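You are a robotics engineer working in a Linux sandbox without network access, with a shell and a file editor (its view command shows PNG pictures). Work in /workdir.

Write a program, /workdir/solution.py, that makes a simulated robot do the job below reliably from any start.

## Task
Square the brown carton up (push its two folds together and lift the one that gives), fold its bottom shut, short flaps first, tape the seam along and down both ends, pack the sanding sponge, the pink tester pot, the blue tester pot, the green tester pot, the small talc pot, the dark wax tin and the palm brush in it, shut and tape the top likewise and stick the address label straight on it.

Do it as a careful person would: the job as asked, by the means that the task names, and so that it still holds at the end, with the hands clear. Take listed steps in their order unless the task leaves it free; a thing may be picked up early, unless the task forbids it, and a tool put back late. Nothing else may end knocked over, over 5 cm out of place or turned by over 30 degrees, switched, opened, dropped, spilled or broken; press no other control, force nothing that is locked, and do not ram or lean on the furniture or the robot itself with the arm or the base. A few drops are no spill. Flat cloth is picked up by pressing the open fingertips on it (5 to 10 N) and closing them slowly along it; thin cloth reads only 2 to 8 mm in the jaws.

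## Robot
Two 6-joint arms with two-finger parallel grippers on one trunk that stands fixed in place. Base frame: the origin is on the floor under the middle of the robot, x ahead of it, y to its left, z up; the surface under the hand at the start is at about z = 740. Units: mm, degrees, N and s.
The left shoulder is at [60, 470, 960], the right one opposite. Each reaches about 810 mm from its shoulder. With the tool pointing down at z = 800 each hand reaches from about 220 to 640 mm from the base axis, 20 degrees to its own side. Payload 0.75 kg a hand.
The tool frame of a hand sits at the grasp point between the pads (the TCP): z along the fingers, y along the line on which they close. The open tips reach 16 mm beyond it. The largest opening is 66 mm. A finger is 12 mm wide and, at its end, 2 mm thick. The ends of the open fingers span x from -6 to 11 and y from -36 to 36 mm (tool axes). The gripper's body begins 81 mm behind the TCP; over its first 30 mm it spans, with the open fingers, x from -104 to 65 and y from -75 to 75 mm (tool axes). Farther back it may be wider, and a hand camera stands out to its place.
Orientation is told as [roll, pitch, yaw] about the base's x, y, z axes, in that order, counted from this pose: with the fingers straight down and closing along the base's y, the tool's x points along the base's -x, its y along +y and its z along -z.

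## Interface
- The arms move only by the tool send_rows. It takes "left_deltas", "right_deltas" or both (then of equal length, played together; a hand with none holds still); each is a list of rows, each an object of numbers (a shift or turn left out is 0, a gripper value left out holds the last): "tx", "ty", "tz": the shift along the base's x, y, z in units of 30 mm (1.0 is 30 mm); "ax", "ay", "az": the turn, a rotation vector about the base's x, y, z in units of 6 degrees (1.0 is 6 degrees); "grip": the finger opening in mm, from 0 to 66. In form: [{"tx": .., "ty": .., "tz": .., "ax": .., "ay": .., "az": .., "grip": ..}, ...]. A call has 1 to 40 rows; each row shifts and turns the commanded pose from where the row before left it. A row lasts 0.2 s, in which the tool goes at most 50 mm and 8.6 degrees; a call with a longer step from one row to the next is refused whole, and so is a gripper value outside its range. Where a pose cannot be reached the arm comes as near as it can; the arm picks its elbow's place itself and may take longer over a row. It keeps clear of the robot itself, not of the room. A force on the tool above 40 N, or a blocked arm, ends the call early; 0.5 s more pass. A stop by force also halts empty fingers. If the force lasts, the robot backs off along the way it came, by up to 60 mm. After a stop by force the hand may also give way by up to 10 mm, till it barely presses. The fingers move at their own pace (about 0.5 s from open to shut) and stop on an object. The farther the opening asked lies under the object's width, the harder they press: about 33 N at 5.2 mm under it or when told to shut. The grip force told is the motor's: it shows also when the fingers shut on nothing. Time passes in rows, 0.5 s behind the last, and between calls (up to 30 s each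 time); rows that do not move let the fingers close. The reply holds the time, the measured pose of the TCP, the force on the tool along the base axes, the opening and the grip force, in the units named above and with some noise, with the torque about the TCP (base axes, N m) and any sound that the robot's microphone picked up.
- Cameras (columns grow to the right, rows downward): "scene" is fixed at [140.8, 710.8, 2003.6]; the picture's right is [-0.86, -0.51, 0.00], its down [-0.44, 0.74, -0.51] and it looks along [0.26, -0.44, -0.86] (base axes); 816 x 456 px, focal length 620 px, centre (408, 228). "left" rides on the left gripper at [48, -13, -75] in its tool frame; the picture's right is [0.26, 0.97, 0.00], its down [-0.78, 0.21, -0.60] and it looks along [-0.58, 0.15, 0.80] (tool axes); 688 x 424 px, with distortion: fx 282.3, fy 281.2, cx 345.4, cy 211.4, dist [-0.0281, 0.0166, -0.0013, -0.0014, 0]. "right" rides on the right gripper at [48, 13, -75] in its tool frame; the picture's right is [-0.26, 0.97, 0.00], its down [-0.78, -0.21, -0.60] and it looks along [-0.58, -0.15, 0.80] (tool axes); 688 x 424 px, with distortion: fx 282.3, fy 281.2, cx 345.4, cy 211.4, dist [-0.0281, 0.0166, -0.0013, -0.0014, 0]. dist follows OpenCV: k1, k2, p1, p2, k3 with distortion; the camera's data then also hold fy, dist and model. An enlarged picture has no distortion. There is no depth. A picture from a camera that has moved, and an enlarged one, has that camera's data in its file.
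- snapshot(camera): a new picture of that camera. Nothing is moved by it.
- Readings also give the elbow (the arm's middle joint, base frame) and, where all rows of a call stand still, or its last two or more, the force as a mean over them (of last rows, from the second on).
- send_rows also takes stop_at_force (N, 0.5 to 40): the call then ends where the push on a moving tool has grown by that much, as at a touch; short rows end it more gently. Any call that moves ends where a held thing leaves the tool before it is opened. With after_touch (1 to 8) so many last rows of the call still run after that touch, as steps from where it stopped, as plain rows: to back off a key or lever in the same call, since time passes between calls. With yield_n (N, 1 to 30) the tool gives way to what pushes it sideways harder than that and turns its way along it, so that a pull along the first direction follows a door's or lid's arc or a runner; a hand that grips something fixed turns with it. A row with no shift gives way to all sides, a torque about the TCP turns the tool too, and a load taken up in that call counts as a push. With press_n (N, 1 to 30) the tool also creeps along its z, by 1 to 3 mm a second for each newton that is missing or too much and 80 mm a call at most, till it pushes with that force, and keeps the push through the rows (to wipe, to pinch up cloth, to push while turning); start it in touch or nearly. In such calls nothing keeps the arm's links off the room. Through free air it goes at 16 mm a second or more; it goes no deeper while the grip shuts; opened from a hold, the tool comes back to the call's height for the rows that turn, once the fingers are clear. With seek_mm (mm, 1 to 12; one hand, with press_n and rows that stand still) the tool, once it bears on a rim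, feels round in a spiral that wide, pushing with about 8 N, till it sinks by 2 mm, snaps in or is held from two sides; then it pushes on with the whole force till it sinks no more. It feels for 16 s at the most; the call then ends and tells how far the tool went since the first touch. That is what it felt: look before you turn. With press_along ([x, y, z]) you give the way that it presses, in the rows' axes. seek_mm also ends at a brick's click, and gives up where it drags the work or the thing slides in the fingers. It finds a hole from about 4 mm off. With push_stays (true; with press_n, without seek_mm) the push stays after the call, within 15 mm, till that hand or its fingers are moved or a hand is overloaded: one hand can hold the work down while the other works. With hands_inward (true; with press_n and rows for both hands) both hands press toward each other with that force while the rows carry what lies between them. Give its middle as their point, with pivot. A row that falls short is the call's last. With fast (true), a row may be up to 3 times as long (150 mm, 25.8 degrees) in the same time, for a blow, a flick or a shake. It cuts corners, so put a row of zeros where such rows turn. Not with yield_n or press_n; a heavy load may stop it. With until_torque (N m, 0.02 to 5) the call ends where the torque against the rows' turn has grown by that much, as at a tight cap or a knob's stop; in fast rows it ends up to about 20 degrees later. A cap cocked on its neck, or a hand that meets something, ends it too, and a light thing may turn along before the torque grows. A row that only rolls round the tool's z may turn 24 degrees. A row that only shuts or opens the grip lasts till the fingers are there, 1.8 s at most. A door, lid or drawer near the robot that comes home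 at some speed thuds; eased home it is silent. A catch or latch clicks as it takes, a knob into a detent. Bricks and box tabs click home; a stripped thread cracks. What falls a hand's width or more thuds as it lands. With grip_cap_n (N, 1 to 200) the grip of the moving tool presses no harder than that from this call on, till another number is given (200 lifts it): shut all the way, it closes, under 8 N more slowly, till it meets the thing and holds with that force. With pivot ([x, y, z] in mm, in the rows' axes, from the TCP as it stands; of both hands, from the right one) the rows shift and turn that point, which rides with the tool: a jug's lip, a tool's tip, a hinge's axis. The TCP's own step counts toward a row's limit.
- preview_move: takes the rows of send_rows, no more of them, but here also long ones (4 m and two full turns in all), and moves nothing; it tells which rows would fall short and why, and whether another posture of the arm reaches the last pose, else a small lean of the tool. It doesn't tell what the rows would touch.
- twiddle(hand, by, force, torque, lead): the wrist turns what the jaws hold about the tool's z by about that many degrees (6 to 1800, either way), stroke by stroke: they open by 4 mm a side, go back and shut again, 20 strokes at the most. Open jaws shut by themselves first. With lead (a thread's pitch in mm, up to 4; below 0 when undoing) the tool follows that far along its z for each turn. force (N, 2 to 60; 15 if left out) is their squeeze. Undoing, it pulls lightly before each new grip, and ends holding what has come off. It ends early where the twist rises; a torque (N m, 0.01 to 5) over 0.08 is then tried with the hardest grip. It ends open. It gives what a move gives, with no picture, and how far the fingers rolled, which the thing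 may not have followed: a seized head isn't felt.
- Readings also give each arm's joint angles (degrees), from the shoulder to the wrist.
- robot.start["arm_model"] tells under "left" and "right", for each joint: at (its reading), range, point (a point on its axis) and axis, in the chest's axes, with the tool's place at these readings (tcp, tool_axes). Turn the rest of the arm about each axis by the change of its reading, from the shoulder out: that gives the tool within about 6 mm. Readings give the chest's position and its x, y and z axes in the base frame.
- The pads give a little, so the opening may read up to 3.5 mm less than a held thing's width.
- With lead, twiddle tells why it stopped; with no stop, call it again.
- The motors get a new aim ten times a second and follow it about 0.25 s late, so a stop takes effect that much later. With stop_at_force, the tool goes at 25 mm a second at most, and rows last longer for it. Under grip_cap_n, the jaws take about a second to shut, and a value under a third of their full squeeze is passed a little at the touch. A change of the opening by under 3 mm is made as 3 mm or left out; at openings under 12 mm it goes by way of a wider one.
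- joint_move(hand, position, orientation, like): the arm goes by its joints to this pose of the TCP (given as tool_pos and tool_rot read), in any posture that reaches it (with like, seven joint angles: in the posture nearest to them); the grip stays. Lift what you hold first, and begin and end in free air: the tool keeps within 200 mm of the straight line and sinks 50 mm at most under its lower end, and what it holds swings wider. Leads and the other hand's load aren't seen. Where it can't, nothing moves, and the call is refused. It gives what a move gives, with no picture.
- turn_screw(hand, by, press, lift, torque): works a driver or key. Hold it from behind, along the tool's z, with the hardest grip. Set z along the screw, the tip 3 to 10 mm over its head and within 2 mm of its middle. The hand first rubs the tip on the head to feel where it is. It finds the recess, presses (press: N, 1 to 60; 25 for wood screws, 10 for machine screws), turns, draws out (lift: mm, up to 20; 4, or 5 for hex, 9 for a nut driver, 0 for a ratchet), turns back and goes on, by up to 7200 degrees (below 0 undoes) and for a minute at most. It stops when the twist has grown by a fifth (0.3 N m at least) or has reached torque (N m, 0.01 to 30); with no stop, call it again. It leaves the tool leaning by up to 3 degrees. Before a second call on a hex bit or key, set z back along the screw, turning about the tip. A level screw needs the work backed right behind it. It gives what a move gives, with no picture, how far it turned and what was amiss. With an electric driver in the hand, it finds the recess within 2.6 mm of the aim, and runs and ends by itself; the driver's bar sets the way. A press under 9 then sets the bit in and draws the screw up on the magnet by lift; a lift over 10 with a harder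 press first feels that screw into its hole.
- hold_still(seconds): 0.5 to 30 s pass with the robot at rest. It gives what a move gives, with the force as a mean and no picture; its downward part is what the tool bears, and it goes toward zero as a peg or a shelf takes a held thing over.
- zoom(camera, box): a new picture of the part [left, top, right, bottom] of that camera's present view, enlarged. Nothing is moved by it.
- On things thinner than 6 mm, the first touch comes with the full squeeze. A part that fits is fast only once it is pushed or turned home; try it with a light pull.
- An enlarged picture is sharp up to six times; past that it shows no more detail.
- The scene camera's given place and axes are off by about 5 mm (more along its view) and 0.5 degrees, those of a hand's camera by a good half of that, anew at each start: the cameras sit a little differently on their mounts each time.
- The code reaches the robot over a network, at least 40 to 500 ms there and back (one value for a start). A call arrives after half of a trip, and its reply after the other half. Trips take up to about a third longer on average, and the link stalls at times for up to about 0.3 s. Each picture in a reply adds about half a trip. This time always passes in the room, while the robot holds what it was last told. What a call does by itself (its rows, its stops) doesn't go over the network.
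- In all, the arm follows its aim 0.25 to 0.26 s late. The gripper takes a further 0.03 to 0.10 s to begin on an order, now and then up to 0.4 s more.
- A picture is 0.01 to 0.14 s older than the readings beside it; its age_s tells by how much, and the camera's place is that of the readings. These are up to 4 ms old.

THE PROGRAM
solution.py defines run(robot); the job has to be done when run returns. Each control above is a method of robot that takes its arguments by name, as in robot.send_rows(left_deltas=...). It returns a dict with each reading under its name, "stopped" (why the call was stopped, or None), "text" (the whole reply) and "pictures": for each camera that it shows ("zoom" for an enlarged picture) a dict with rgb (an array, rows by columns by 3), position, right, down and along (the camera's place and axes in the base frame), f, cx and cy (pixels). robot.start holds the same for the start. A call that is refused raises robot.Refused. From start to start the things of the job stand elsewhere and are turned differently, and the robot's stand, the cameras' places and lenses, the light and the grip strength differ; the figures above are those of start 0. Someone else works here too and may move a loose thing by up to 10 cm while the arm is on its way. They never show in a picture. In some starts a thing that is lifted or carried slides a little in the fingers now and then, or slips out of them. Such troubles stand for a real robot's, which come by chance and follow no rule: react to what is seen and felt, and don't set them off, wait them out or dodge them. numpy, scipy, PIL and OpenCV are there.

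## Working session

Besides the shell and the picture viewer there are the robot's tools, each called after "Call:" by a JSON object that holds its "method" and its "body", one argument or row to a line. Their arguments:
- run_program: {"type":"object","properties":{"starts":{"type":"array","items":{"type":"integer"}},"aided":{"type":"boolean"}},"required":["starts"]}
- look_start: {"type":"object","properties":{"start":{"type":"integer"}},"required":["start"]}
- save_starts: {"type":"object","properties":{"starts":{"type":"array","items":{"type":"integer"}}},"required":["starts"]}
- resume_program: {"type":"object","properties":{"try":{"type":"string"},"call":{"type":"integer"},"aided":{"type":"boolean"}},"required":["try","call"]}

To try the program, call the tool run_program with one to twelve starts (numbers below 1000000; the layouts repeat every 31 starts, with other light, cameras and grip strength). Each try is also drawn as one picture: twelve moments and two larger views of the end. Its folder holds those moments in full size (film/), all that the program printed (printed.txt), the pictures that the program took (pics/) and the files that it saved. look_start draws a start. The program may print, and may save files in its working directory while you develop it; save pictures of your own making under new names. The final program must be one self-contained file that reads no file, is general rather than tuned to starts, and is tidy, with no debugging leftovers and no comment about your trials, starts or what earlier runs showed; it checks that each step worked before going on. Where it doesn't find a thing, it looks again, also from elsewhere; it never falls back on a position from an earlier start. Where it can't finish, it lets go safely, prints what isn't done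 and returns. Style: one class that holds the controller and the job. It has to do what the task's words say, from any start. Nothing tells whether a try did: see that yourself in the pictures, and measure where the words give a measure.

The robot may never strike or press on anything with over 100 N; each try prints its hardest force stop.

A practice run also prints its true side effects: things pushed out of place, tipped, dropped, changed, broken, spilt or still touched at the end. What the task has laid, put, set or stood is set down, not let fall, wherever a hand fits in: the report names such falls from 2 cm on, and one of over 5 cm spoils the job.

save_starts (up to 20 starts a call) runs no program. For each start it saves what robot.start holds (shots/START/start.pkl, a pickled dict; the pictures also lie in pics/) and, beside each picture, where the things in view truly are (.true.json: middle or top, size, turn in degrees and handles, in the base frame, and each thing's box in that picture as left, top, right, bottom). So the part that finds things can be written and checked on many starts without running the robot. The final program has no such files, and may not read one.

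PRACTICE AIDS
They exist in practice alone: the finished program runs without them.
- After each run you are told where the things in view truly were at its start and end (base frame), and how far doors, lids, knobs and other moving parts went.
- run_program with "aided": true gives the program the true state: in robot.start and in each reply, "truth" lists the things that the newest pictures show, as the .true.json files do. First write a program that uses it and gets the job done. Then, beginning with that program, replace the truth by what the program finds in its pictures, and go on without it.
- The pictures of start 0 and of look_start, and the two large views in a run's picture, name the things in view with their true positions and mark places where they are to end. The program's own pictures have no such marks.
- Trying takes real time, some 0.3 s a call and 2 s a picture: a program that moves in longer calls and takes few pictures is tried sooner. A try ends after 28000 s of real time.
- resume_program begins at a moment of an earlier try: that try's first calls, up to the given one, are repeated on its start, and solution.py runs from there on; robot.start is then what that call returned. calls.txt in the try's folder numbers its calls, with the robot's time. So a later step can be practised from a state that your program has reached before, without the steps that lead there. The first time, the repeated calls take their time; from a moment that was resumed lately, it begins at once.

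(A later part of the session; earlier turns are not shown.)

View /workdir/tmp/m.png

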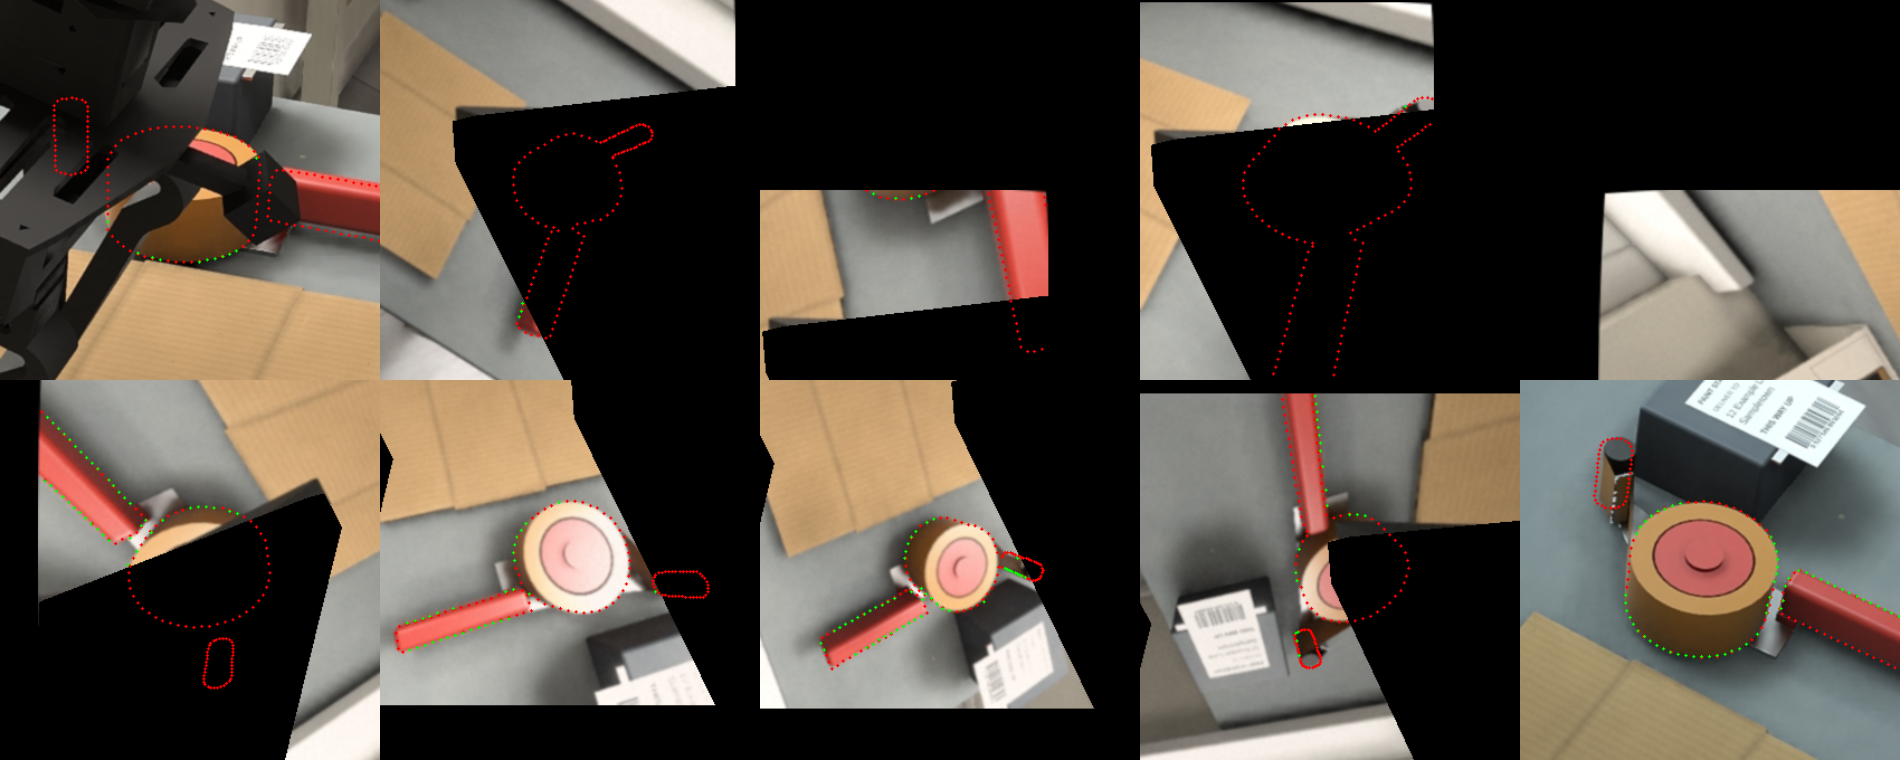

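```bash
cd /workdir; cut -c1-200 runs/074_start9/printed.txt; echo; grep -v '~' runs/062_start9/printed.txt | cut -c1-170 | tail -22
```

```text
 >> start [425. -28. 797.] yaw -41 V+ tilt 0 th 88 fb90 ft88 bb90 bt90 lb90 lt97 rb90 rt98 gun [478.0, -234.0, 769.0] y-1.0 t0
gripped t 814.6 roller [307.8 -71.8 -89.6] err [-0.2 -6.7 -5. ] F [ 1.  5. -3.] c [-133.4   46.1    0.9] [426. -28. 797.] 90 87 90 90
gauge t 823.8 roller [171.3  -0.4 -50.2] err [-0.2 -0.4 -0.2] F [ -5. -12.  -4.] c [-135.2   50.7   -8.1] [426. -28. 797.] 90 86 90 89
  ~ 828.5 heard: rip
press [133. -59.]
  ~ 830.5 heard: rip
up [131. -20.]
over [121.  24.]
above [114.  27.]
landed [110.  13.]
  ~ 840.8 heard: rip, rip
50 t 840.8 roller [47.7 -3.1  9.3] err [-2.3 -3.1 -3.2] F [ 2. 11. 10.] c [-139.3   54.6    1.8] [426. -28. 797.] 90 90 90 90
  ~ 857.9 heard: rip, rip, rip, rip, rip
  ~ 863.9 heard: rip
  !! limit right [ 89.   61.3  17.  -58.5  87.3  15.6]
  !! limit right [ 89.3  61.3  17.  -58.6  87.5  15.8]
  !! limit right [ 89.6  61.4  17.  -58.7  87.7  16. ]
  !! limit right [ 89.8  61.4  17.  -58.7  87.8  16.1]
  !! limit right [ 90.1  61.5  17.  -58.8  88.   16.3]
corner [-137.    1.] [-137.    1.]
  !! limit right [ 90.4  61.9  17.  -59.   88.1  16.6]
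past [-144.  -33.]
  !! limit right [ 91.2  64.4  17.  -60.4  87.9  18.2]
past [-149.  -18.]
  !! limit right [ 91.5  64.9  17.  -61.   88.1  18.3]
  ~ 876.7 heard: rip
below [-132.  -22.]
  !! limit right [ 91.8  67.   17.  -63.5  88.2  18.1]
  ~ 879.8 heard: rip, snap, rip
  !! limit right [ 91.8  71.2  17.  -63.7  86.3  21.9]
  ~ 881.0 heard: rip
down t 881.0 roller [-132.2   -1.7  -77.3] err [ 6.8  4.5 -0.1] F [ 3. -8. -4.] c [-133.6   52.3   -0.3] [426. -28. 797.] 90 90 90 90
  ~ 882.4 heard: rip
  !! stopped 882.4 stopped in row 3 (right hand): the force on the tool passed its limit at 40 N (the readings are from after the
off t 882.4 roller [-143.6  -12.1 -107. ] err [0. 0. 0.] F [ 13. -14.  -2.] c [-136.9   57.3   -0.5] [426. -28. 797.] 90 90 90 90
  ~ 891.5 heard: snap
whole False ['rip', 'rip', 'rip', 'rip', 'rip', 'rip', 'rip', 'rip', 'rip', 'rip', 'rip', 'rip', 'snap', 'rip', 'rip', 'rip', 'snap']
 >> taped [468. -68. 797.] yaw -37 V+ tilt 0 th 88 fb90 ft90 bb90 bt90 lt97 rb90 rt92 gun [464.0, -236.0, 1031.0] y-44.0 t90
 >> end [478. -46. 797.] yaw -26 V+ tilt 0 th 88 fb90 ft90 bb90 bt90 lt97 rb90 rt92 gun [483.0, -246.0, 769.0] y1.0 t0
 >> pinched [481. -59. 797.] yaw -25 V+ tilt 0 th 88 fb90 ft90 bb90 bt90 lt97 rb90 rt92 gun [483.0, -246.0, 769.0] y1.0 t0
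  !! stopped 928.1 stopped in row 3 (right hand): the held thing left the tool; the commanded pose is now the measured one
 >> swivelled [388. -14. 797.] yaw -74 V+ tilt 0 th 88 fb90 ft90 bb90 bt90 lt96 rb90 rt92 gun [474.0, -263.0, 769.0] y6.0 t0

 >> start [427. -36. 880.] yaw -34 V- tilt 0 th 88 fb88 bb86 lb92 rb90 gun [591.0, -144.0, 1032.0] y-17.0 t92
gauge t 222.7 roller [170.6  -2.3 -59.4] err [-0.9 -2.3 -9.4] F [ 9. 15. -2.] c [-135.7   51.6   -1.9] [427. -36. 881.] 88 85
press [136. -54.]
up [133.  -7.]
over [122.  25.]
above [117.  27.]
landed [114.  15.]
50 t 240.2 roller [49.9 -2.9 11.4] err [-0.1 -2.9 -1.1] F [ 4.  9. 12.] c [-139.5   51.9    1.3] [426. -33. 881.] 90 90
corner [-129.    7.] [-146.   -4.]
past [-145.   -2.]
past [-151.   -2.]
past [-158.   -3.]
past [-164.   -3.]
below [-142.  -10.]
down t 279.2 roller [-142.4    3.8  -58.6] err [11.9  3.8  8.6] F [-4. -0.  1.] c [-135.2   54.9   -1. ] [427. -31. 881.] 90 90
off t 287.1 roller [-200.9    1.4   51.2] err [3.4 1.4 1.2] F [-2.  4. -8.] c [-139.9   54.8    0.7] [427. -31. 881.] 90 90
True ['rip', 'rip', 'rip', 'rip', 'rip', 'rip', 'rip', 'rip', 'rip', 'rip', 'rip', 'snap']
```

```bash
cd /workdir; ls; ls src dev; wc -l src/*.py dev/*.py; cat dev/mk.sh; nproc; free -g
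```

```text
dev
pics
runs
shots
solution.py
src
start0
tmp
dev:
L.py
V.py
aid.py
an1.py
an2.py
cal1.py
cal2.py
e.py
e1.py
fake.py
gun.py
kin.py
lay.py
lib0.py
lib1.py
mk.sh
mont.py
ops.py
ortho.py
sq.py

src:
a_geometry.py
b_poses.py
c_vision.py
d_find.py
m_motion.py
n_look.py
p_fold.py
q_tape.py
r_turn.py
s_pack.py
t_label.py
   178 src/a_geometry.py
   126 src/b_poses.py
   220 src/c_vision.py
   111 src/d_find.py
   179 src/m_motion.py
    69 src/n_look.py
   148 src/p_fold.py
   107 src/q_tape.py
    43 src/r_turn.py
   105 src/s_pack.py
    42 src/t_label.py
     1 dev/L.py
    31 dev/V.py
    74 dev/aid.py
    26 dev/an1.py
    32 dev/an2.py
    13 dev/cal1.py
    56 dev/cal2.py
     9 dev/e.py
    28 dev/e1.py
    18 dev/fake.py
    13 dev/gun.py
    39 dev/kin.py
    29 dev/lay.py
    62 dev/lib0.py
   167 dev/lib1.py
    21 dev/mont.py
    85 dev/ops.py
    14 dev/ortho.py
    51 dev/sq.py
  2097 total
#!/bin/bash
cd /workdir; cat src/[a-y]_*.py dev/aid.py "$@" > solution.py; python3 -c "import ast;ast.parse(open('solution.py').read())"
2
               total        used        free      shared  buff/cache   available
Mem:               3           0           3           0           0           3
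Swap:              0           0           0
```

```bash
cd /workdir; cat src/a_geometry.py src/b_poses.py
```

```text
"""Squares up a flat carton, tapes its bottom, packs it, tapes its top and labels it.

Units are mm, degrees and N, in the base frame. A hand's pose is (fingertip position, axes).
The carton's frame lies in its middle: u along the seam, v across it, w from bottom to top.
"""
from collections import namedtuple

import cv2
import numpy as np
from scipy.spatial.transform import Rotation

EX, EY, EZ = np.eye(3)
HANDS = ("left", "right")
SIDE = {"left": -1.0, "right": 1.0}
OTHER = {"left": "right", "right": "left"}
DOWN = np.diag([-1.0, 1.0, -1.0])
TABLE = 740.0

# The arms: sizes, joint ranges, and how the soft joints sag, stick and give (degrees, N m/rad).
SHOULDER = {"left": np.array([60.0, 470.0, 960.0]), "right": np.array([60.0, -470.0, 960.0])}
UPPER_ARM, FOREARM, HAND, TIP, CRANK = 305.9, 300.0, 216.0, 16.0, 11.25
LOWEST = np.array([-175.0, -104.0, 20.0, -175.0, -105.0, -175.0])
HIGHEST = np.array([175.0, 70.0, 178.0, 175.0, 126.0, 175.0])
SAG = np.array([0.0, -0.9, -0.55, 0.0, 0.13, 0.05])
PLAY = np.array([0.11, 0.66, 0.44, 0.2, 0.24, 0.26])
STIFFNESS = np.array([80.0, 235.0, 280.0, 60.0, 200.0, 40.0])


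def cos_sin(degrees):
    return np.cos(np.radians(degrees)), np.sin(np.radians(degrees))


def norm(vector):
    return float(np.linalg.norm(vector))


def unit(vector):
    return np.asarray(vector, float) / norm(vector)


def wrap(degrees, period=360.0):
    return (degrees + period / 2) % period - period / 2


def turn(vector):
    """The rotation with this rotation vector (degrees)."""
    return cv2.Rodrigues(np.radians(np.asarray(vector, float)))[0]


def turn_vector(rotation):
    return np.degrees(Rotation.from_matrix(rotation).as_rotvec())


def about_y(degrees):
    c, s = cos_sin(degrees)
    return np.array([[c, 0, s], [0, 1, 0], [-s, 0, c]])


def about_z(degrees):
    c, s = cos_sin(degrees)
    return np.array([[c, -s, 0], [s, c, 0], [0, 0, 1]])


def heading(degrees):
    return np.array([*cos_sin(degrees), 0.0])


def bearing(vector):
    return float(np.degrees(np.arctan2(vector[1], vector[0])))


def at_height(point, z):
    return np.array([point[0], point[1], z], float)


def axes(z, x):
    """Axes whose z is given and whose x is as near to the given one as can be."""
    z = unit(z)
    x = unit(x - z * (x @ z))
    return np.column_stack([x, np.cross(z, x), z])


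def leaning(toward, degrees):
    """Fingers that point down and, by so many degrees, toward a level direction."""
    c, s = cos_sin(degrees)
    return -EZ * c + toward * s


def shifted(pose, by):
    return (pose[0] + by, *pose[1:])


def shifted_way(way, by):
    return {hand: shifted(pose, by) for hand, pose in way.items()}


def backed(pose, distance):
    return shifted(pose, -pose[1][:, 2] * distance)


def chain(hand, q):
    """Fingertip, tool axes, elbow, wrist and the six joint axes at the angles q."""
    s = SIDE[hand]
    base = about_z(s * q[0])
    elbow = SHOULDER[hand] + base @ about_y(q[1] + CRANK)[:, 2] * UPPER_ARM
    forearm = base @ about_y(q[1] + q[2])
    wrist = elbow + forearm[:, 2] * FOREARM
    rolled = forearm @ about_z(s * q[3])
    tool = rolled @ about_y(q[4]) @ about_z(s * q[5])
    joints = np.array([s * EZ, base[:, 1], base[:, 1], s * forearm[:, 2], rolled[:, 1], s * tool[:, 2]])
    return wrist + tool[:, 2] * HAND, tool, elbow, wrist, joints


def forward(hand, q):
    return chain(hand, q)[:2]


def joint_torques(hand, q, force, point=None):
    """What the joints bear (N m) when the tool pushes with this force at its tip or at a point."""
    tip, _, elbow, wrist, joints = chain(hand, q)
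    levers = (tip if point is None else point) - np.array([SHOULDER[hand]] * 2 + [elbow] + [wrist] * 3)
    return np.sum(joints * np.cross(levers, force), axis=1) / 1000


def postures(hand, pose):
    """The two sets of joint angles for a pose; out of reach, those of the stretched arm."""
    s = SIDE[hand]
    wrist = pose[0] - pose[1][:, 2] * HAND - SHOULDER[hand]
    swivel = bearing(wrist)
    bend = np.arccos(np.clip((wrist @ wrist - UPPER_ARM**2 - FOREARM**2) / (2 * UPPER_ARM * FOREARM), -1, 0.995))
    lift = np.arctan2(norm(wrist[:2]), wrist[2]) - np.arctan2(FOREARM * np.sin(bend), UPPER_ARM + FOREARM * np.cos(bend))
    lift, bend = np.degrees(lift), np.degrees(bend)
    rest = (about_z(swivel) @ about_y(lift + bend)).T @ pose[1]
    pitch = np.degrees(np.arccos(np.clip(rest[2, 2], -1, 1)))
    roll, spin = bearing(rest[:, 2]), bearing([-rest[2, 0], rest[2, 1]])
    arm = [s * swivel, lift - CRANK, bend + CRANK]
    return [np.array(arm + [s * roll, pitch, s * spin]),
            np.array(arm + [wrap(s * roll + 180), -pitch, wrap(s * spin + 180)])]


def inverse(hand, pose, near):
    """The joint angles for a pose that lie nearest to the given ones."""
    both = postures(hand, pose)
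    for q in both:
        q[[3, 5]] = near[[3, 5]] + wrap(q[[3, 5]] - near[[3, 5]])
    return min(both, key=lambda q: np.abs(q - near).sum())


def margin(q):
    """Degrees to the nearest end of a joint's range."""
    return float(np.minimum(q - LOWEST, HIGHEST - q).min())


def reach(hand, pose):
    return max(margin(q) for q in postures(hand, pose))


def between(a, b, share):
    """The pose (with its force) part of the way from a to b."""
    return (a[0] + (b[0] - a[0]) * share, turn(turn_vector(b[1] @ a[1].T) * share) @ a[1], a[2] + (b[2] - a[2]) * share)


def margin_along(hand, q, poses):
    """The least margin on the straight way through poses, begun at the angles q."""
    least = margin(q)
    for a, b in zip(poses, poses[1:]):
        for share in (0.25, 0.5, 0.75, 1.0):
            q = inverse(hand, between((*a[:2], 0.0), (*b[:2], 0.0), share), q)
            least = min(least, margin(q))
    return least


def row_between(a, b):
    """The row that takes the command from one fingertip pose to another."""
    shift = ((b[0] - b[1][:, 2] * TIP) - (a[0] - a[1][:, 2] * TIP)) / 30
    spin = turn_vector(b[1] @ a[1].T) / 6
    return np.concatenate([shift, spin])



# The carton: half its length and width, its flaps, and the height of its rim bottom up and upright.
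HALF_LENGTH, HALF_WIDTH, HALF_HEIGHT, FLAP = 120.0, 85.0, 55.5, 85.0
RIM_INVERTED, RIM_UPRIGHT = 936.5, 854.5
CORNER = np.array([HALF_LENGTH + 3, HALF_WIDTH + 3])

# Balls that cover a hand (x, y, z from the fingertip, radius), and the robot's deck as a block.
HAND_BALLS = np.array([(0, -33, -6, 6), (0, 33, -6, 6), (0, -38, -40, 13), (0, 38, -40, 13), (0, -40, -75, 20), (0, 40, -75, 20),
                       (0, -55, -112, 22), (0, 55, -112, 22), (0, 0, -115, 28), (52, 0, -100, 24), (-72, 0, -138, 32),
                       (0, 0, -165, 45), (0, 0, -216, 45)], float)
DECK = (np.array([-135.0, 0.0, 593.0]), np.eye(3), np.array([300.0, 800.0, 300.0]))


def arm_balls(hand, q, carried=()):
    """Centres and radii of balls that cover forearm, hand and what it carries."""
    tip, tool, elbow, wrist, _ = chain(hand, q)
    balls = np.vstack([HAND_BALLS, *carried])
    forearm = [wrist + (elbow - wrist) * share for share in (0.2, 0.4, 0.6, 0.8, 1.0)]
    return np.vstack([tip + balls[:, :3] @ tool.T, forearm]), np.concatenate([balls[:, 3], [40.0] * 5])


def block_distance(points, block):
    centre, frame, half = block
    beyond = np.abs((points - centre) @ frame) - half
    return np.linalg.norm(np.maximum(beyond, 0), axis=1) + np.minimum(beyond.max(axis=1), 0)


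def level_axes(yaw):
    return heading(yaw), heading(yaw + 90)


def tilted(along, across, lean_along, lean_across, camera):
    """Axes of a hand whose jaws close across, with its body leant along and across by so many degrees."""
    upright = axes(leaning(-along, lean_along), camera * along)
    return turn(np.cross(EZ, across) * lean_across) @ upright


def stand_grip(centre, yaw, tipped, tilt=32.0, splay=0.0, back=0.0, depth=36.0):
    """Both hands on the short flaps that face the robot, the lying carton being tipped up so far."""
    u, v = level_axes(yaw)
    body = turn(-u * tipped)
    fingers = leaning(v, 90 - tilt)
    poses = {}
    for hand in HANDS:
        flap = about_z(SIDE[hand] * splay)
        tip = SIDE[hand] * 122 * u - 52 * v + 5 * EZ + flap @ (-(FLAP - depth) * v - fingers * back)
        poses[hand] = (centre + body @ tip, body @ flap @ axes(fingers, -EZ))
    return poses


def short_flap_grip(rim, yaw, hand, fold, lean, radius=50.0):
    """A hand that holds the short flap on its side from above, folded inward so far."""
    u, v = level_axes(yaw)
    flap = turn(-v * SIDE[hand] * fold)
    hinge = rim + SIDE[hand] * HALF_LENGTH * u - 3.5 * EZ
    return hinge + flap @ (EZ * radius + SIDE[hand] * 2 * u), flap @ axes(leaning(-v, lean), -v)


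def on_flap(hinge, inward, fold, radius, off=5.0):
    """The point so far off the outer face of a flap."""
    c, s = cos_sin(fold)
    return hinge + inward * (radius * s - off * c) + EZ * (radius * c + off * s)


def flap_force(inward, fold, radius):
    """The push that folds a long flap so far."""
    c, s = cos_sin(fold)
    return (inward * c - EZ * s) * (100 + 7.5 * fold) / radius


def by_finger(point, frame, outward, opening=66.0):
    """The pose at which the fingertip that lies toward outward is at the point."""
    across = frame[:, 1] * np.sign(frame[:, 1] @ outward)
    return point - across * opening / 2, frame


def corner_pinch(middle, turned, roll, tilt, force=0.0, off=0.0):
    """Both hands with two opposite corners between their open fingers, on a line through the middle that is turned so far."""
    line = heading(turned)
    poses = {}
    for hand in HANDS:
        inward = -SIDE[hand] * line
        frame = turn(np.cross(EZ, inward) * tilt) @ turn(line * roll) @ axes(inward, EZ)
        poses[hand] = (middle - inward * (norm(CORNER) - 22 + off), frame, inward * force)
    return poses


def gun_axes(travel, lean):
    """The tape gun on its roller, with its handle leant so far toward where it travels."""
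    c, s = cos_sin(lean)
    return np.column_stack([-EZ * c - travel * s, -travel * c + EZ * s, np.cross(EZ, travel)])


# The tape gun's frame lies in its roller: x away from the handle, y toward the roll, z up as it lies.
GUN_HOLD = (np.array([-176.0, 33.0, -22.0]), axes(np.array([np.sin(0.7), 0, -np.cos(0.7)]), EX))
GUN_WEIGHT = (4.0, np.array([-120.0, 50.0, 0.0]))
GUN_BALLS = np.array([(0, 0, 0, 28), (-50, 25, 0, 35), (-107, 60, 0, 62), (-220, 33, 0, 18), (-285, 33, 0, 18)], float)
GUN_ROLL, GUN_HANDLE = np.array([-107.5, 60.0, 0.0]), np.array([-233.0, 33.0, 0.0])
ROLLER, ROLLER_HEIGHT = 12.5, 765.0


def viewing(hand, eye, target, side):
    """The pose at which a hand's camera, on the given side of the hand, sees the target above the fingers."""
    sight = np.array([-0.30, -0.07 * SIDE[hand], 1.0])
    frame = axes(target - eye, side) @ axes(sight, EX).T
    return eye - frame @ np.array([48.0, 13.0 * SIDE[hand], -75.0 - TIP]), frame


# The goods: width and height, and how each goes in. The tall ones stay in the middle, clear of the short flaps' arcs.
# place and entry are (u, v); camera is the hand camera's bearing from u; the hand leans toward it and tilts toward the middle.
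Good = namedtuple("Good", "width height hue strength banded place entry camera lean tilt")
GOODS = {"sanding sponge": Good(50.0, 25.0, None, 0, True, (87, -34), (66, -32), 90, 12, 27),
         "pink tester pot": Good(44.0, 44.0, 22, 0.2, True, (20, -55), (20, -38), 180, 15, 20),
         "blue tester pot": Good(44.0, 44.0, -127, 0.2, True, (20, 55), (20, 38), 180, 15, 20),
         "green tester pot": Good(44.0, 44.0, 111, 0.11, True, (20, 0), (-26, 0), 180, 12, 0),
         "small talc pot": Good(52.0, 44.0, -14, 0.09, True, (-21, -30), (-30, -30), 180, 6, 12),
         "dark wax tin": Good(54.0, 26.0, 45, 0.3, True, (85, 50), (80, 44), 0, -29, 24),
         "palm brush": Good(38.0, 43.0, 59, 0.35, False, (-19, 31), (-32, 31), 180, 6, 12)}
FLOOR, BITE, SPONGE_OFFSET = 747.0, 19.0, 24.0
LABEL_HALF, LABEL_HEIGHT = 57.0, 815.0


def label_grip(nip, yaw, pitch):
    """The right hand with one finger over and one under a label, pointing along yaw and so far down."""
    return nip, axes(leaning(heading(yaw), 90 - pitch), heading(yaw - 90))
```

```bash
cd /workdir; cat src/c_vision.py src/d_find.py
```

```text
# ---- Seeing: things are unions of convex solids whose outline is fitted to the edges of a tint in pictures ----

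View = namedtuple("View", "rgb eye frame f centre")
Shot = namedtuple("Shot", "camera view angles")
Sight = namedtuple("Sight", "view solids tint")
CUBE = np.array([(x, y, z) for x in (-1, 1) for y in (-1, 1) for z in (-1, 1)], float)
RING = np.array([heading(degrees) for degrees in range(0, 360, 15)])
FINGER = np.array([(x, y, 2) for x in (-7, 7) for y in (-1, 5)] + [(x, y, z) for x, z in ((-18, -85), (20, -45)) for y in (0, 45)], float)
PLAN_STEP = 2.0


def view_of(picture):
    rgb, f, cx, cy = (picture[key] for key in ("rgb", "f", "cx", "cy"))
    if np.any(picture.get("dist", 0)):
        lens = [np.array([[f, 0, cx], [0, fy, cy], [0, 0, 1.0]]) for fy in (picture["fy"], f)]
        rgb = cv2.undistort(rgb, lens[0], np.array(picture["dist"], float), None, lens[1])
    frame = axes(np.array(picture["along"], float), np.array(picture["right"], float))
    return View(cv2.GaussianBlur(rgb.astype(np.float32), (0, 0), 0.7), np.array(picture["position"], float), frame, f, np.array([cx, cy]) - 0.5)


def project(view, points):
    local = (points - view.eye) @ view.frame
    return view.centre + view.f * local[..., :2] / np.maximum(local[..., 2:], 5.0)


def on_plane(view, pixels, z):
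    """Where the rays through pixels meet a level plane."""
    rays = np.concatenate([(pixels - view.centre) / view.f, np.ones_like(pixels[..., :1])], axis=-1) @ view.frame.T
    return view.eye + rays * (z - view.eye[2]) / np.minimum(rays[..., 2:], -1e-3)


def sample(image, pixels):
    x, y = (np.atleast_2d(pixels[..., k]).astype(np.float32) for k in (0, 1))
    return cv2.remap(image, x, y, cv2.INTER_LINEAR, borderMode=cv2.BORDER_CONSTANT).reshape(pixels.shape[:-1] + image.shape[2:])


def brownness(rgb):
    return (rgb[..., 0] - rgb[..., 2]) / (rgb.sum(axis=-1) + 40)


def cuboid(centre, *half_edges):
    return centre + CUBE @ np.array(half_edges)


def cylinder(foot, radius, height):
    return np.vstack([foot + RING * radius, foot + RING * radius + height * EZ])


def hulls(view, solids):
    """For each solid before the camera: the numbers of the corners on its outline, and their pixels."""
    found, first = [], 0
    for solid in solids:
        if ((solid - view.eye) @ view.frame[:, 2]).min() > 20:
            pixels = project(view, solid)
            order = cv2.convexHull(pixels.astype(np.float32), returnPoints=False)[:, 0]
            found.append((first + order, pixels[order]))
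        first += len(solid)
    return found


def silhouette(view, solids):
    mask = np.zeros(view.rgb.shape[:2], np.uint8)
    for _, pixels in hulls(view, solids):
        cv2.fillConvexPoly(mask, np.round(pixels * 4).astype(np.int32), 1, shift=2)
    return mask


def outline(view, solids):
    """Points on the solids' outline: two corners, the share of the way between them, and the outward normal in the picture."""
    parts = [np.zeros((0, 7))]
    for numbers, pixels in hulls(view, solids):
        ends = np.roll(pixels, -1, axis=0)
        lengths = np.linalg.norm(ends - pixels, axis=1) + 1e-6
        passed = np.concatenate([[0], np.cumsum(lengths)])
        along = np.linspace(0, passed[-1], int(np.clip(passed[-1] / 7, 40, 400)), endpoint=False)
        edge = np.searchsorted(passed, along, side="right") - 1
        normals = ((ends - pixels) / lengths[:, None])[edge] @ np.array([[0, -1.0], [1.0, 0]])
        share = (along - passed[edge]) / lengths[edge]
        parts.append(np.column_stack([numbers[edge], np.roll(numbers, -1)[edge], share, normals,
                                      pixels[edge] + (ends - pixels)[edge] * share[:, None]]))
    points = np.vstack(parts)
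    if not len(points):
        return points[:, :5]
    return points[sample(1 - silhouette(view, solids), points[:, 5:] + 2.5 * points[:, 3:5]) > 0, :5]


def outline_pixels(sight, points):
    corners, share = np.vstack(sight.solids), points[:, 2:3]
    ends = corners[points[:, :2].astype(int)]
    depths = np.maximum((ends - sight.view.eye) @ sight.view.frame[:, 2], 5.0)
    share = share * depths[:, :1] / (share * depths[:, :1] + (1 - share) * depths[:, 1:])
    return project(sight.view, ends[:, 0] * (1 - share) + ends[:, 1] * share)


def find_edges(sight, reach):
    """The outline's points near which the tint falls off outward, and how far along its normal each such edge lies."""
    view, solids, tint = sight
    points = outline(view, solids)
    if not len(points):
        return points, np.zeros(0)
    scale = view.f / norm(np.vstack(solids).mean(axis=0) - view.eye)
    span = int(max(3, reach * scale))
    steps = np.arange(-span - 3, span + 4)
    pixels, normals = outline_pixels(sight, points), points[:, 3:]
    colours = sample(view.rgb, pixels[:, None] + steps[:, None] * normals[:, None])
    tints, light = tint(colours), colours.sum(axis=-1)
    fall = (tints[:, :-6] + tints[:, 1:-5] + tints[:, 2:-4] - tints[:, 4:-2] - tints[:, 5:-1] - tints[:, 6:]) / 3
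    fair = (tints[:, :-6] > 0.11) & (light[:, 6:] > 0.4 * light[:, :-6])
    best = np.argmax(fall * fair * (1 - 0.4 * np.abs(steps[3:-3]) / span), axis=1)
    rows, best = np.arange(len(points)), np.clip(best, 1, 2 * span - 1)
    before, peak, after = (fall[rows, best + k] for k in (-1, 0, 1))
    good = fair[rows, best] & (peak > 0.07) & (peak >= np.maximum(before, after))
    out = best - span + 0.5 * (after - before) / np.maximum(2 * peak - before - after, 1e-6)
    return points[good], (np.sum(pixels * normals, axis=1) + out)[good]


def fit(stage, guess, spread, reaches=(30, 20, 12, 6, 3, 3)):
    """The values for which the sights of stage(values) fit their pictures best, and the share of each outline that then fits."""
    guess, spread = np.array(guess, float), np.array(spread, float)
    moved = np.zeros(len(guess))

    def misses(by, edges):
        return [np.sum(outline_pixels(sight, points) * points[:, 3:], axis=1) - seen
                for sight, (points, seen) in zip(stage(guess + by * spread), edges)]

    for reach in reaches:
        edges = [find_edges(sight, reach) for sight in stage(guess + moved * spread)]
        miss = np.concatenate(misses(moved, edges))
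        slopes = np.column_stack([np.concatenate(misses(moved + 0.02 * k, edges)) - miss for k in np.eye(len(guess))]) / 0.02
        change = np.zeros(len(guess))
        for width in np.geomspace(max(reach, 2), max(reach / 6, 1), 6):
            weights = 0.5 / (1 + ((miss + slopes @ change) / width) ** 2) ** 2 / max(1, width / 2) ** 2
            change = -np.linalg.solve((slopes.T * weights) @ slopes + np.eye(len(guess)), (slopes.T * weights) @ miss + moved)
        moved += change
    values = guess + moved * spread
    shares = [np.sum(np.abs(miss) < 2) / max(len(outline(sight.view, sight.solids)), 1)
              for miss, sight in zip(misses(moved, edges), stage(values))]
    return values, np.array(shares)


def carton_solids(centre, frame, skew=90.0, folds=(0,) * 8):
    """The carton's walls and flaps; folds are those of the short and then the long flaps, at its lower end and then its upper."""
    u, v, w = frame.T
    slant = u * cos_sin(skew)[0] + v * cos_sin(skew)[1]
    square = np.cross(slant, w)
    walls = [(side * HALF_LENGTH * u, side * square, HALF_WIDTH * slant, HALF_HEIGHT - 3.5) for side in (-1, 1)]
    walls += [(side * HALF_WIDTH * slant, side * v, HALF_LENGTH * u, HALF_HEIGHT) for side in (-1, 1)]
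    solids = [cuboid(centre + middle + 1.8 * out, along, 1.8 * out, HALF_HEIGHT * w) for middle, out, along, _ in walls]
    for end, own in ((-w, folds[:4]), (w, folds[4:])):
        for (middle, out, along, height), fold in zip(walls, own):
            c, s = cos_sin(fold)
            reach, face = (end * c - out * s) * FLAP / 2, (out * c + end * s) * 1.8
            solids.append(cuboid(centre + middle + height * end + reach + face, along - 2 * unit(along), face, reach))
    return solids


def lying_carton(x, y, yaw, skew):
    u, v = level_axes(yaw)
    return carton_solids(np.array([x, y, TABLE + 4.5 + HALF_WIDTH * cos_sin(skew)[1]]), np.column_stack([u, EZ, -v]), skew)


def seek(sights, evidence, height, radius, step):
    """The level shift of the solids at which they best cover what the evidence speaks for, and its score (up to 1)."""
    grid = np.arange(-radius, radius + 1, step)
    shifts = np.array([(x, y, 0.0) for x in grid for y in grid])
    total, weight = np.zeros(len(shifts)), np.full(len(shifts), 0.3)
    for view, solids, _ in sights:
        mask = silhouette(view, solids)
        if mask.sum() < 30:
            continue
        width = 2 * int(np.clip(np.sqrt(mask.sum()) / 6, 2, 30)) + 1
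        image = np.dstack([evidence(view.rgb), np.ones(mask.shape)]).astype(np.float32)
        for region, sign in ((mask, 1), (cv2.dilate(mask, np.ones((width, width), np.uint8)) - mask, -1)):
            pixels = np.argwhere(region)[:, ::-1]
            points = on_plane(view, pixels[np.random.default_rng(0).integers(len(pixels), size=200)], height) if len(pixels) else None
            if points is not None:
                seen = sample(image, project(view, points + shifts[:, None])).mean(axis=1)
                total += sign * seen[:, 0]
                weight += seen[:, 1] * (sign > 0)
    scores = total / weight
    return shifts[np.argmax(scores)], scores.max()


def looks_brown(rgb):
    return np.clip((brownness(rgb) - 0.09) / 0.07, 0, 1)


def corrected(shot, errors):
    """A shot's view from where its camera truly was; errors are the camera's shift and turn, then those of the arm's joints."""
    view = shot.view
    if shot.camera == "scene":
        return view._replace(eye=view.eye + errors[:3], frame=turn(errors[3:]) @ view.frame)
    (tip, tool), (true_tip, true_tool) = (forward(shot.camera, shot.angles + by) for by in (0, errors[6:]))
    return view._replace(eye=true_tip + true_tool @ (tool.T @ (view.eye - tip) + errors[:3]),
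                         frame=true_tool @ turn(errors[3:6]) @ tool.T @ view.frame)


def blot_fingers(view, tip, tool, gap):
    """Blacks out a hand's own fingers in its view."""
    fingers = [tip + (FINGER + [0, gap / 2, 0]) * [1, side, 1] @ tool.T for side in (-1, 1)]
    return view._replace(rgb=view.rgb * (1 - silhouette(view, fingers))[..., None])


def ground_plan(views, middle, half, z):
    """The points of a level square at a height and what the views show there, in units of the table's colour."""
    grid = np.arange(-half, half + 1, PLAN_STEP)
    points = at_height(middle, z) + grid[:, None, None] * EX + grid[:, None] * EY
    layers = [np.full(points.shape, np.nan)]
    for view in views:
        layer = sample(view.rgb, project(view, points))
        seen = cv2.erode((layer.sum(axis=-1) > 30).astype(np.uint8), np.ones((3, 3), np.uint8)) > 0
        grey = layer[seen & (np.abs(brownness(layer)) < 0.08)]
        if len(grey) > 1000:
            layers.append(np.where(seen[..., None], layer / np.median(grey, axis=0), np.nan))
    layers = np.sort(layers, axis=0)
    count = np.isfinite(layers).sum(axis=0, keepdims=True)
    middles = [np.take_along_axis(layers, np.maximum(k, 0), axis=0)[0] for k in ((count - 1) // 2, count // 2)]
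    return points, np.nan_to_num((middles[0] + middles[1]) / 2, nan=1.0).astype(np.float32)


def ramp(values, low, high):
    return np.clip((values - low) / (high - low), 0, 1)


def hued(plan, hue, strength):
    """How well each point of a plan has a hue (0 is reddish, 110 green, -130 blue) of at least some strength."""
    red, green, blue = np.moveaxis(plan / (plan.mean(axis=-1, keepdims=True) + 1e-3), -1, 0)
    a, b = red - green, (red + green) / 2 - blue
    return ramp(np.hypot(a, b), strength / 2, strength) * ramp(np.abs(wrap(np.degrees(np.arctan2(b, a)) - hue)), 22, 10)


def lightness(plan):
    """A plan's brightness, with broad shadows taken out."""
    light = plan.mean(axis=-1)
    return light / np.clip(cv2.medianBlur((light * 100).clip(0, 255).astype(np.uint8), 61) / 100, 0.5, 1).astype(np.float32)


def whiteness(plan):
    return ramp(lightness(plan), 1.2, 1.5) * ramp(np.ptp(plan, axis=-1) / (plan.mean(axis=-1) + 1e-3), 0.3, 0.2)


def cover(image, extent, shape, yaw=0.0):
    """The mean of a plan's image over shape(along, across), laid at each of its points."""
    grid = np.arange(-extent, extent + 1, PLAN_STEP)
    c, s = cos_sin(yaw)
    kernel = shape(grid[:, None] * c + grid * s, grid * c - grid[:, None] * s).astype(np.float32)
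    return cv2.filter2D(image.astype(np.float32), -1, kernel / kernel.sum(), borderType=cv2.BORDER_REPLICATE)


def disc(image, inner, outer):
    return cover(image, 60, lambda a, b: (np.hypot(a, b) >= inner) & (np.hypot(a, b) < outer))


def border(image, length, width, inner, outer, yaw):
    """The mean over a band that runs round a rectangle, from inner to outer beyond its edge."""
    def band(a, b):
        beyond = np.maximum(np.abs(a) - length / 2, np.abs(b) - width / 2)
        return (beyond >= inner) & (beyond < outer)

    return cover(image, 2 * int(np.hypot(length, width) / 4 + outer + 2), band, yaw)


Found = namedtuple("Found", "place yaw score")


def best_of(points, score, yaws=(0.0,)):
    """The point of a plan and the yaw at which score(yaw) is highest."""
    maps = [score(yaw) for yaw in yaws]
    k = np.argmax([image.max() for image in maps])
    return Found(points[np.unravel_index(np.argmax(maps[k]), maps[k].shape)], float(yaws[k]), float(maps[k].max()))


def spot_good(name, views, middle, half, allowed):
    """One of the goods, by its top; allowed(points) tells where it can be."""
    good = GOODS[name]
    points, plan = ground_plan(views, middle, half, TABLE + good.height)
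    white, free = whiteness(plan), allowed(points)
    if good.hue is None:
        bluish = np.clip((plan[..., 2] - plan[..., 0]) / (plan.mean(axis=-1) + 1e-3), -0.04, 0.08) * 4
        plain = free * ramp(disc(ramp(np.ptp(plan, axis=-1) / (plan.mean(axis=-1) + 1e-3), 0.15, 0.3), 0, 24), 0.3, 0.1)

        def sponge(yaw):
            ends, sides = (cover(bluish, 54, lambda a, b: (np.abs(np.abs(a) - 35) < 8) & (np.abs(b) < 22), yaw + k) for k in (0, 90))
            return plain * (border(white, 50, 50, -10, 0, yaw) - border(white, 50, 50, 0, 10, yaw) + ends - sides)

        return best_of(points, sponge, np.arange(-90, 90, 6))
    own, radius = hued(plan, good.hue, good.strength), good.width / 2
    if good.banded:
        top, needs = np.maximum(own, white), ramp(disc(own, 0, radius), 0, 0.25) * ramp(disc(white, 0, radius), -0.05, 0.15)
    else:
        top, needs = own, ramp(disc(white, 0, radius), 0.25, 0.1)
    return best_of(points, lambda _: free * needs * (disc(top, 0, radius) - disc(top, radius, radius + 9)))


def spot_label(views, middle, half):
    points, plan = ground_plan(views, middle, half, LABEL_HEIGHT)
    light = np.log(plan.min(axis=-1) + 0.2)
    return best_of(points, lambda yaw: border(light, 114, 76, -6, 0, yaw) - border(light, 114, 76, 0, 6, yaw), np.arange(-30, 31, 1.5))


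def spot_leaflet(views, middle, half):
    """The middle of the leaflet's lower edge."""
    points, plan = ground_plan(views, middle, half + 260, TABLE)
    white = whiteness(plan)

    def foot(yaw):
        on = cover(white, 260, lambda a, b: (a > 0) & (a < 20) & (np.abs(b) < 210), yaw)
        return on - cover(white, 260, lambda a, b: (np.abs(a) < 20) & (np.abs(b) < 250) & ((a < 0) | (np.abs(b) > 210)), yaw)

    return best_of(points, lambda yaw: foot(yaw) * (np.abs(points - middle)[..., :2].max(axis=-1) < half), np.arange(-12, 13, 2))


def gun_solids(roller, frame):
    """The gun's roll and handle."""
    return [roller + solid @ frame.T for solid in (cylinder(GUN_ROLL - 24 * EZ, 55.0, 48.0), cuboid(GUN_HANDLE, 66 * EX, 12 * EY, 18 * EZ))]


def spot_gun(views, middle, half):
    """The gun's roller as it lies, by the red of its hub and handle."""
    points, plan = ground_plan(views, middle, half, ROLLER_HEIGHT + 24)
    red = hued(plan, 25, 0.3)
    ahead, aside = (GUN_HANDLE - GUN_ROLL)[:2]
    hub = disc(red, 0, 36) - disc(red, 42, 54)
    place, yaw, score = best_of(points, lambda yaw: (hub + cover(red, 200, lambda a, b: (np.abs(a - ahead) < 60) & (np.abs(b - aside) < 12), yaw)) / 2,
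                                np.arange(-30, 31, 3))
    roller = place - about_z(yaw) @ GUN_ROLL
    (x, y, yaw), _ = fit(lambda p: [Sight(view, gun_solids(at_height(p, ROLLER_HEIGHT), about_z(p[2])), brownness) for view in views],
                         [*roller[:2], yaw], [8, 8, 4], (10, 6, 3, 3))
    return Found(np.array([x, y, ROLLER_HEIGHT]), yaw, score)
```

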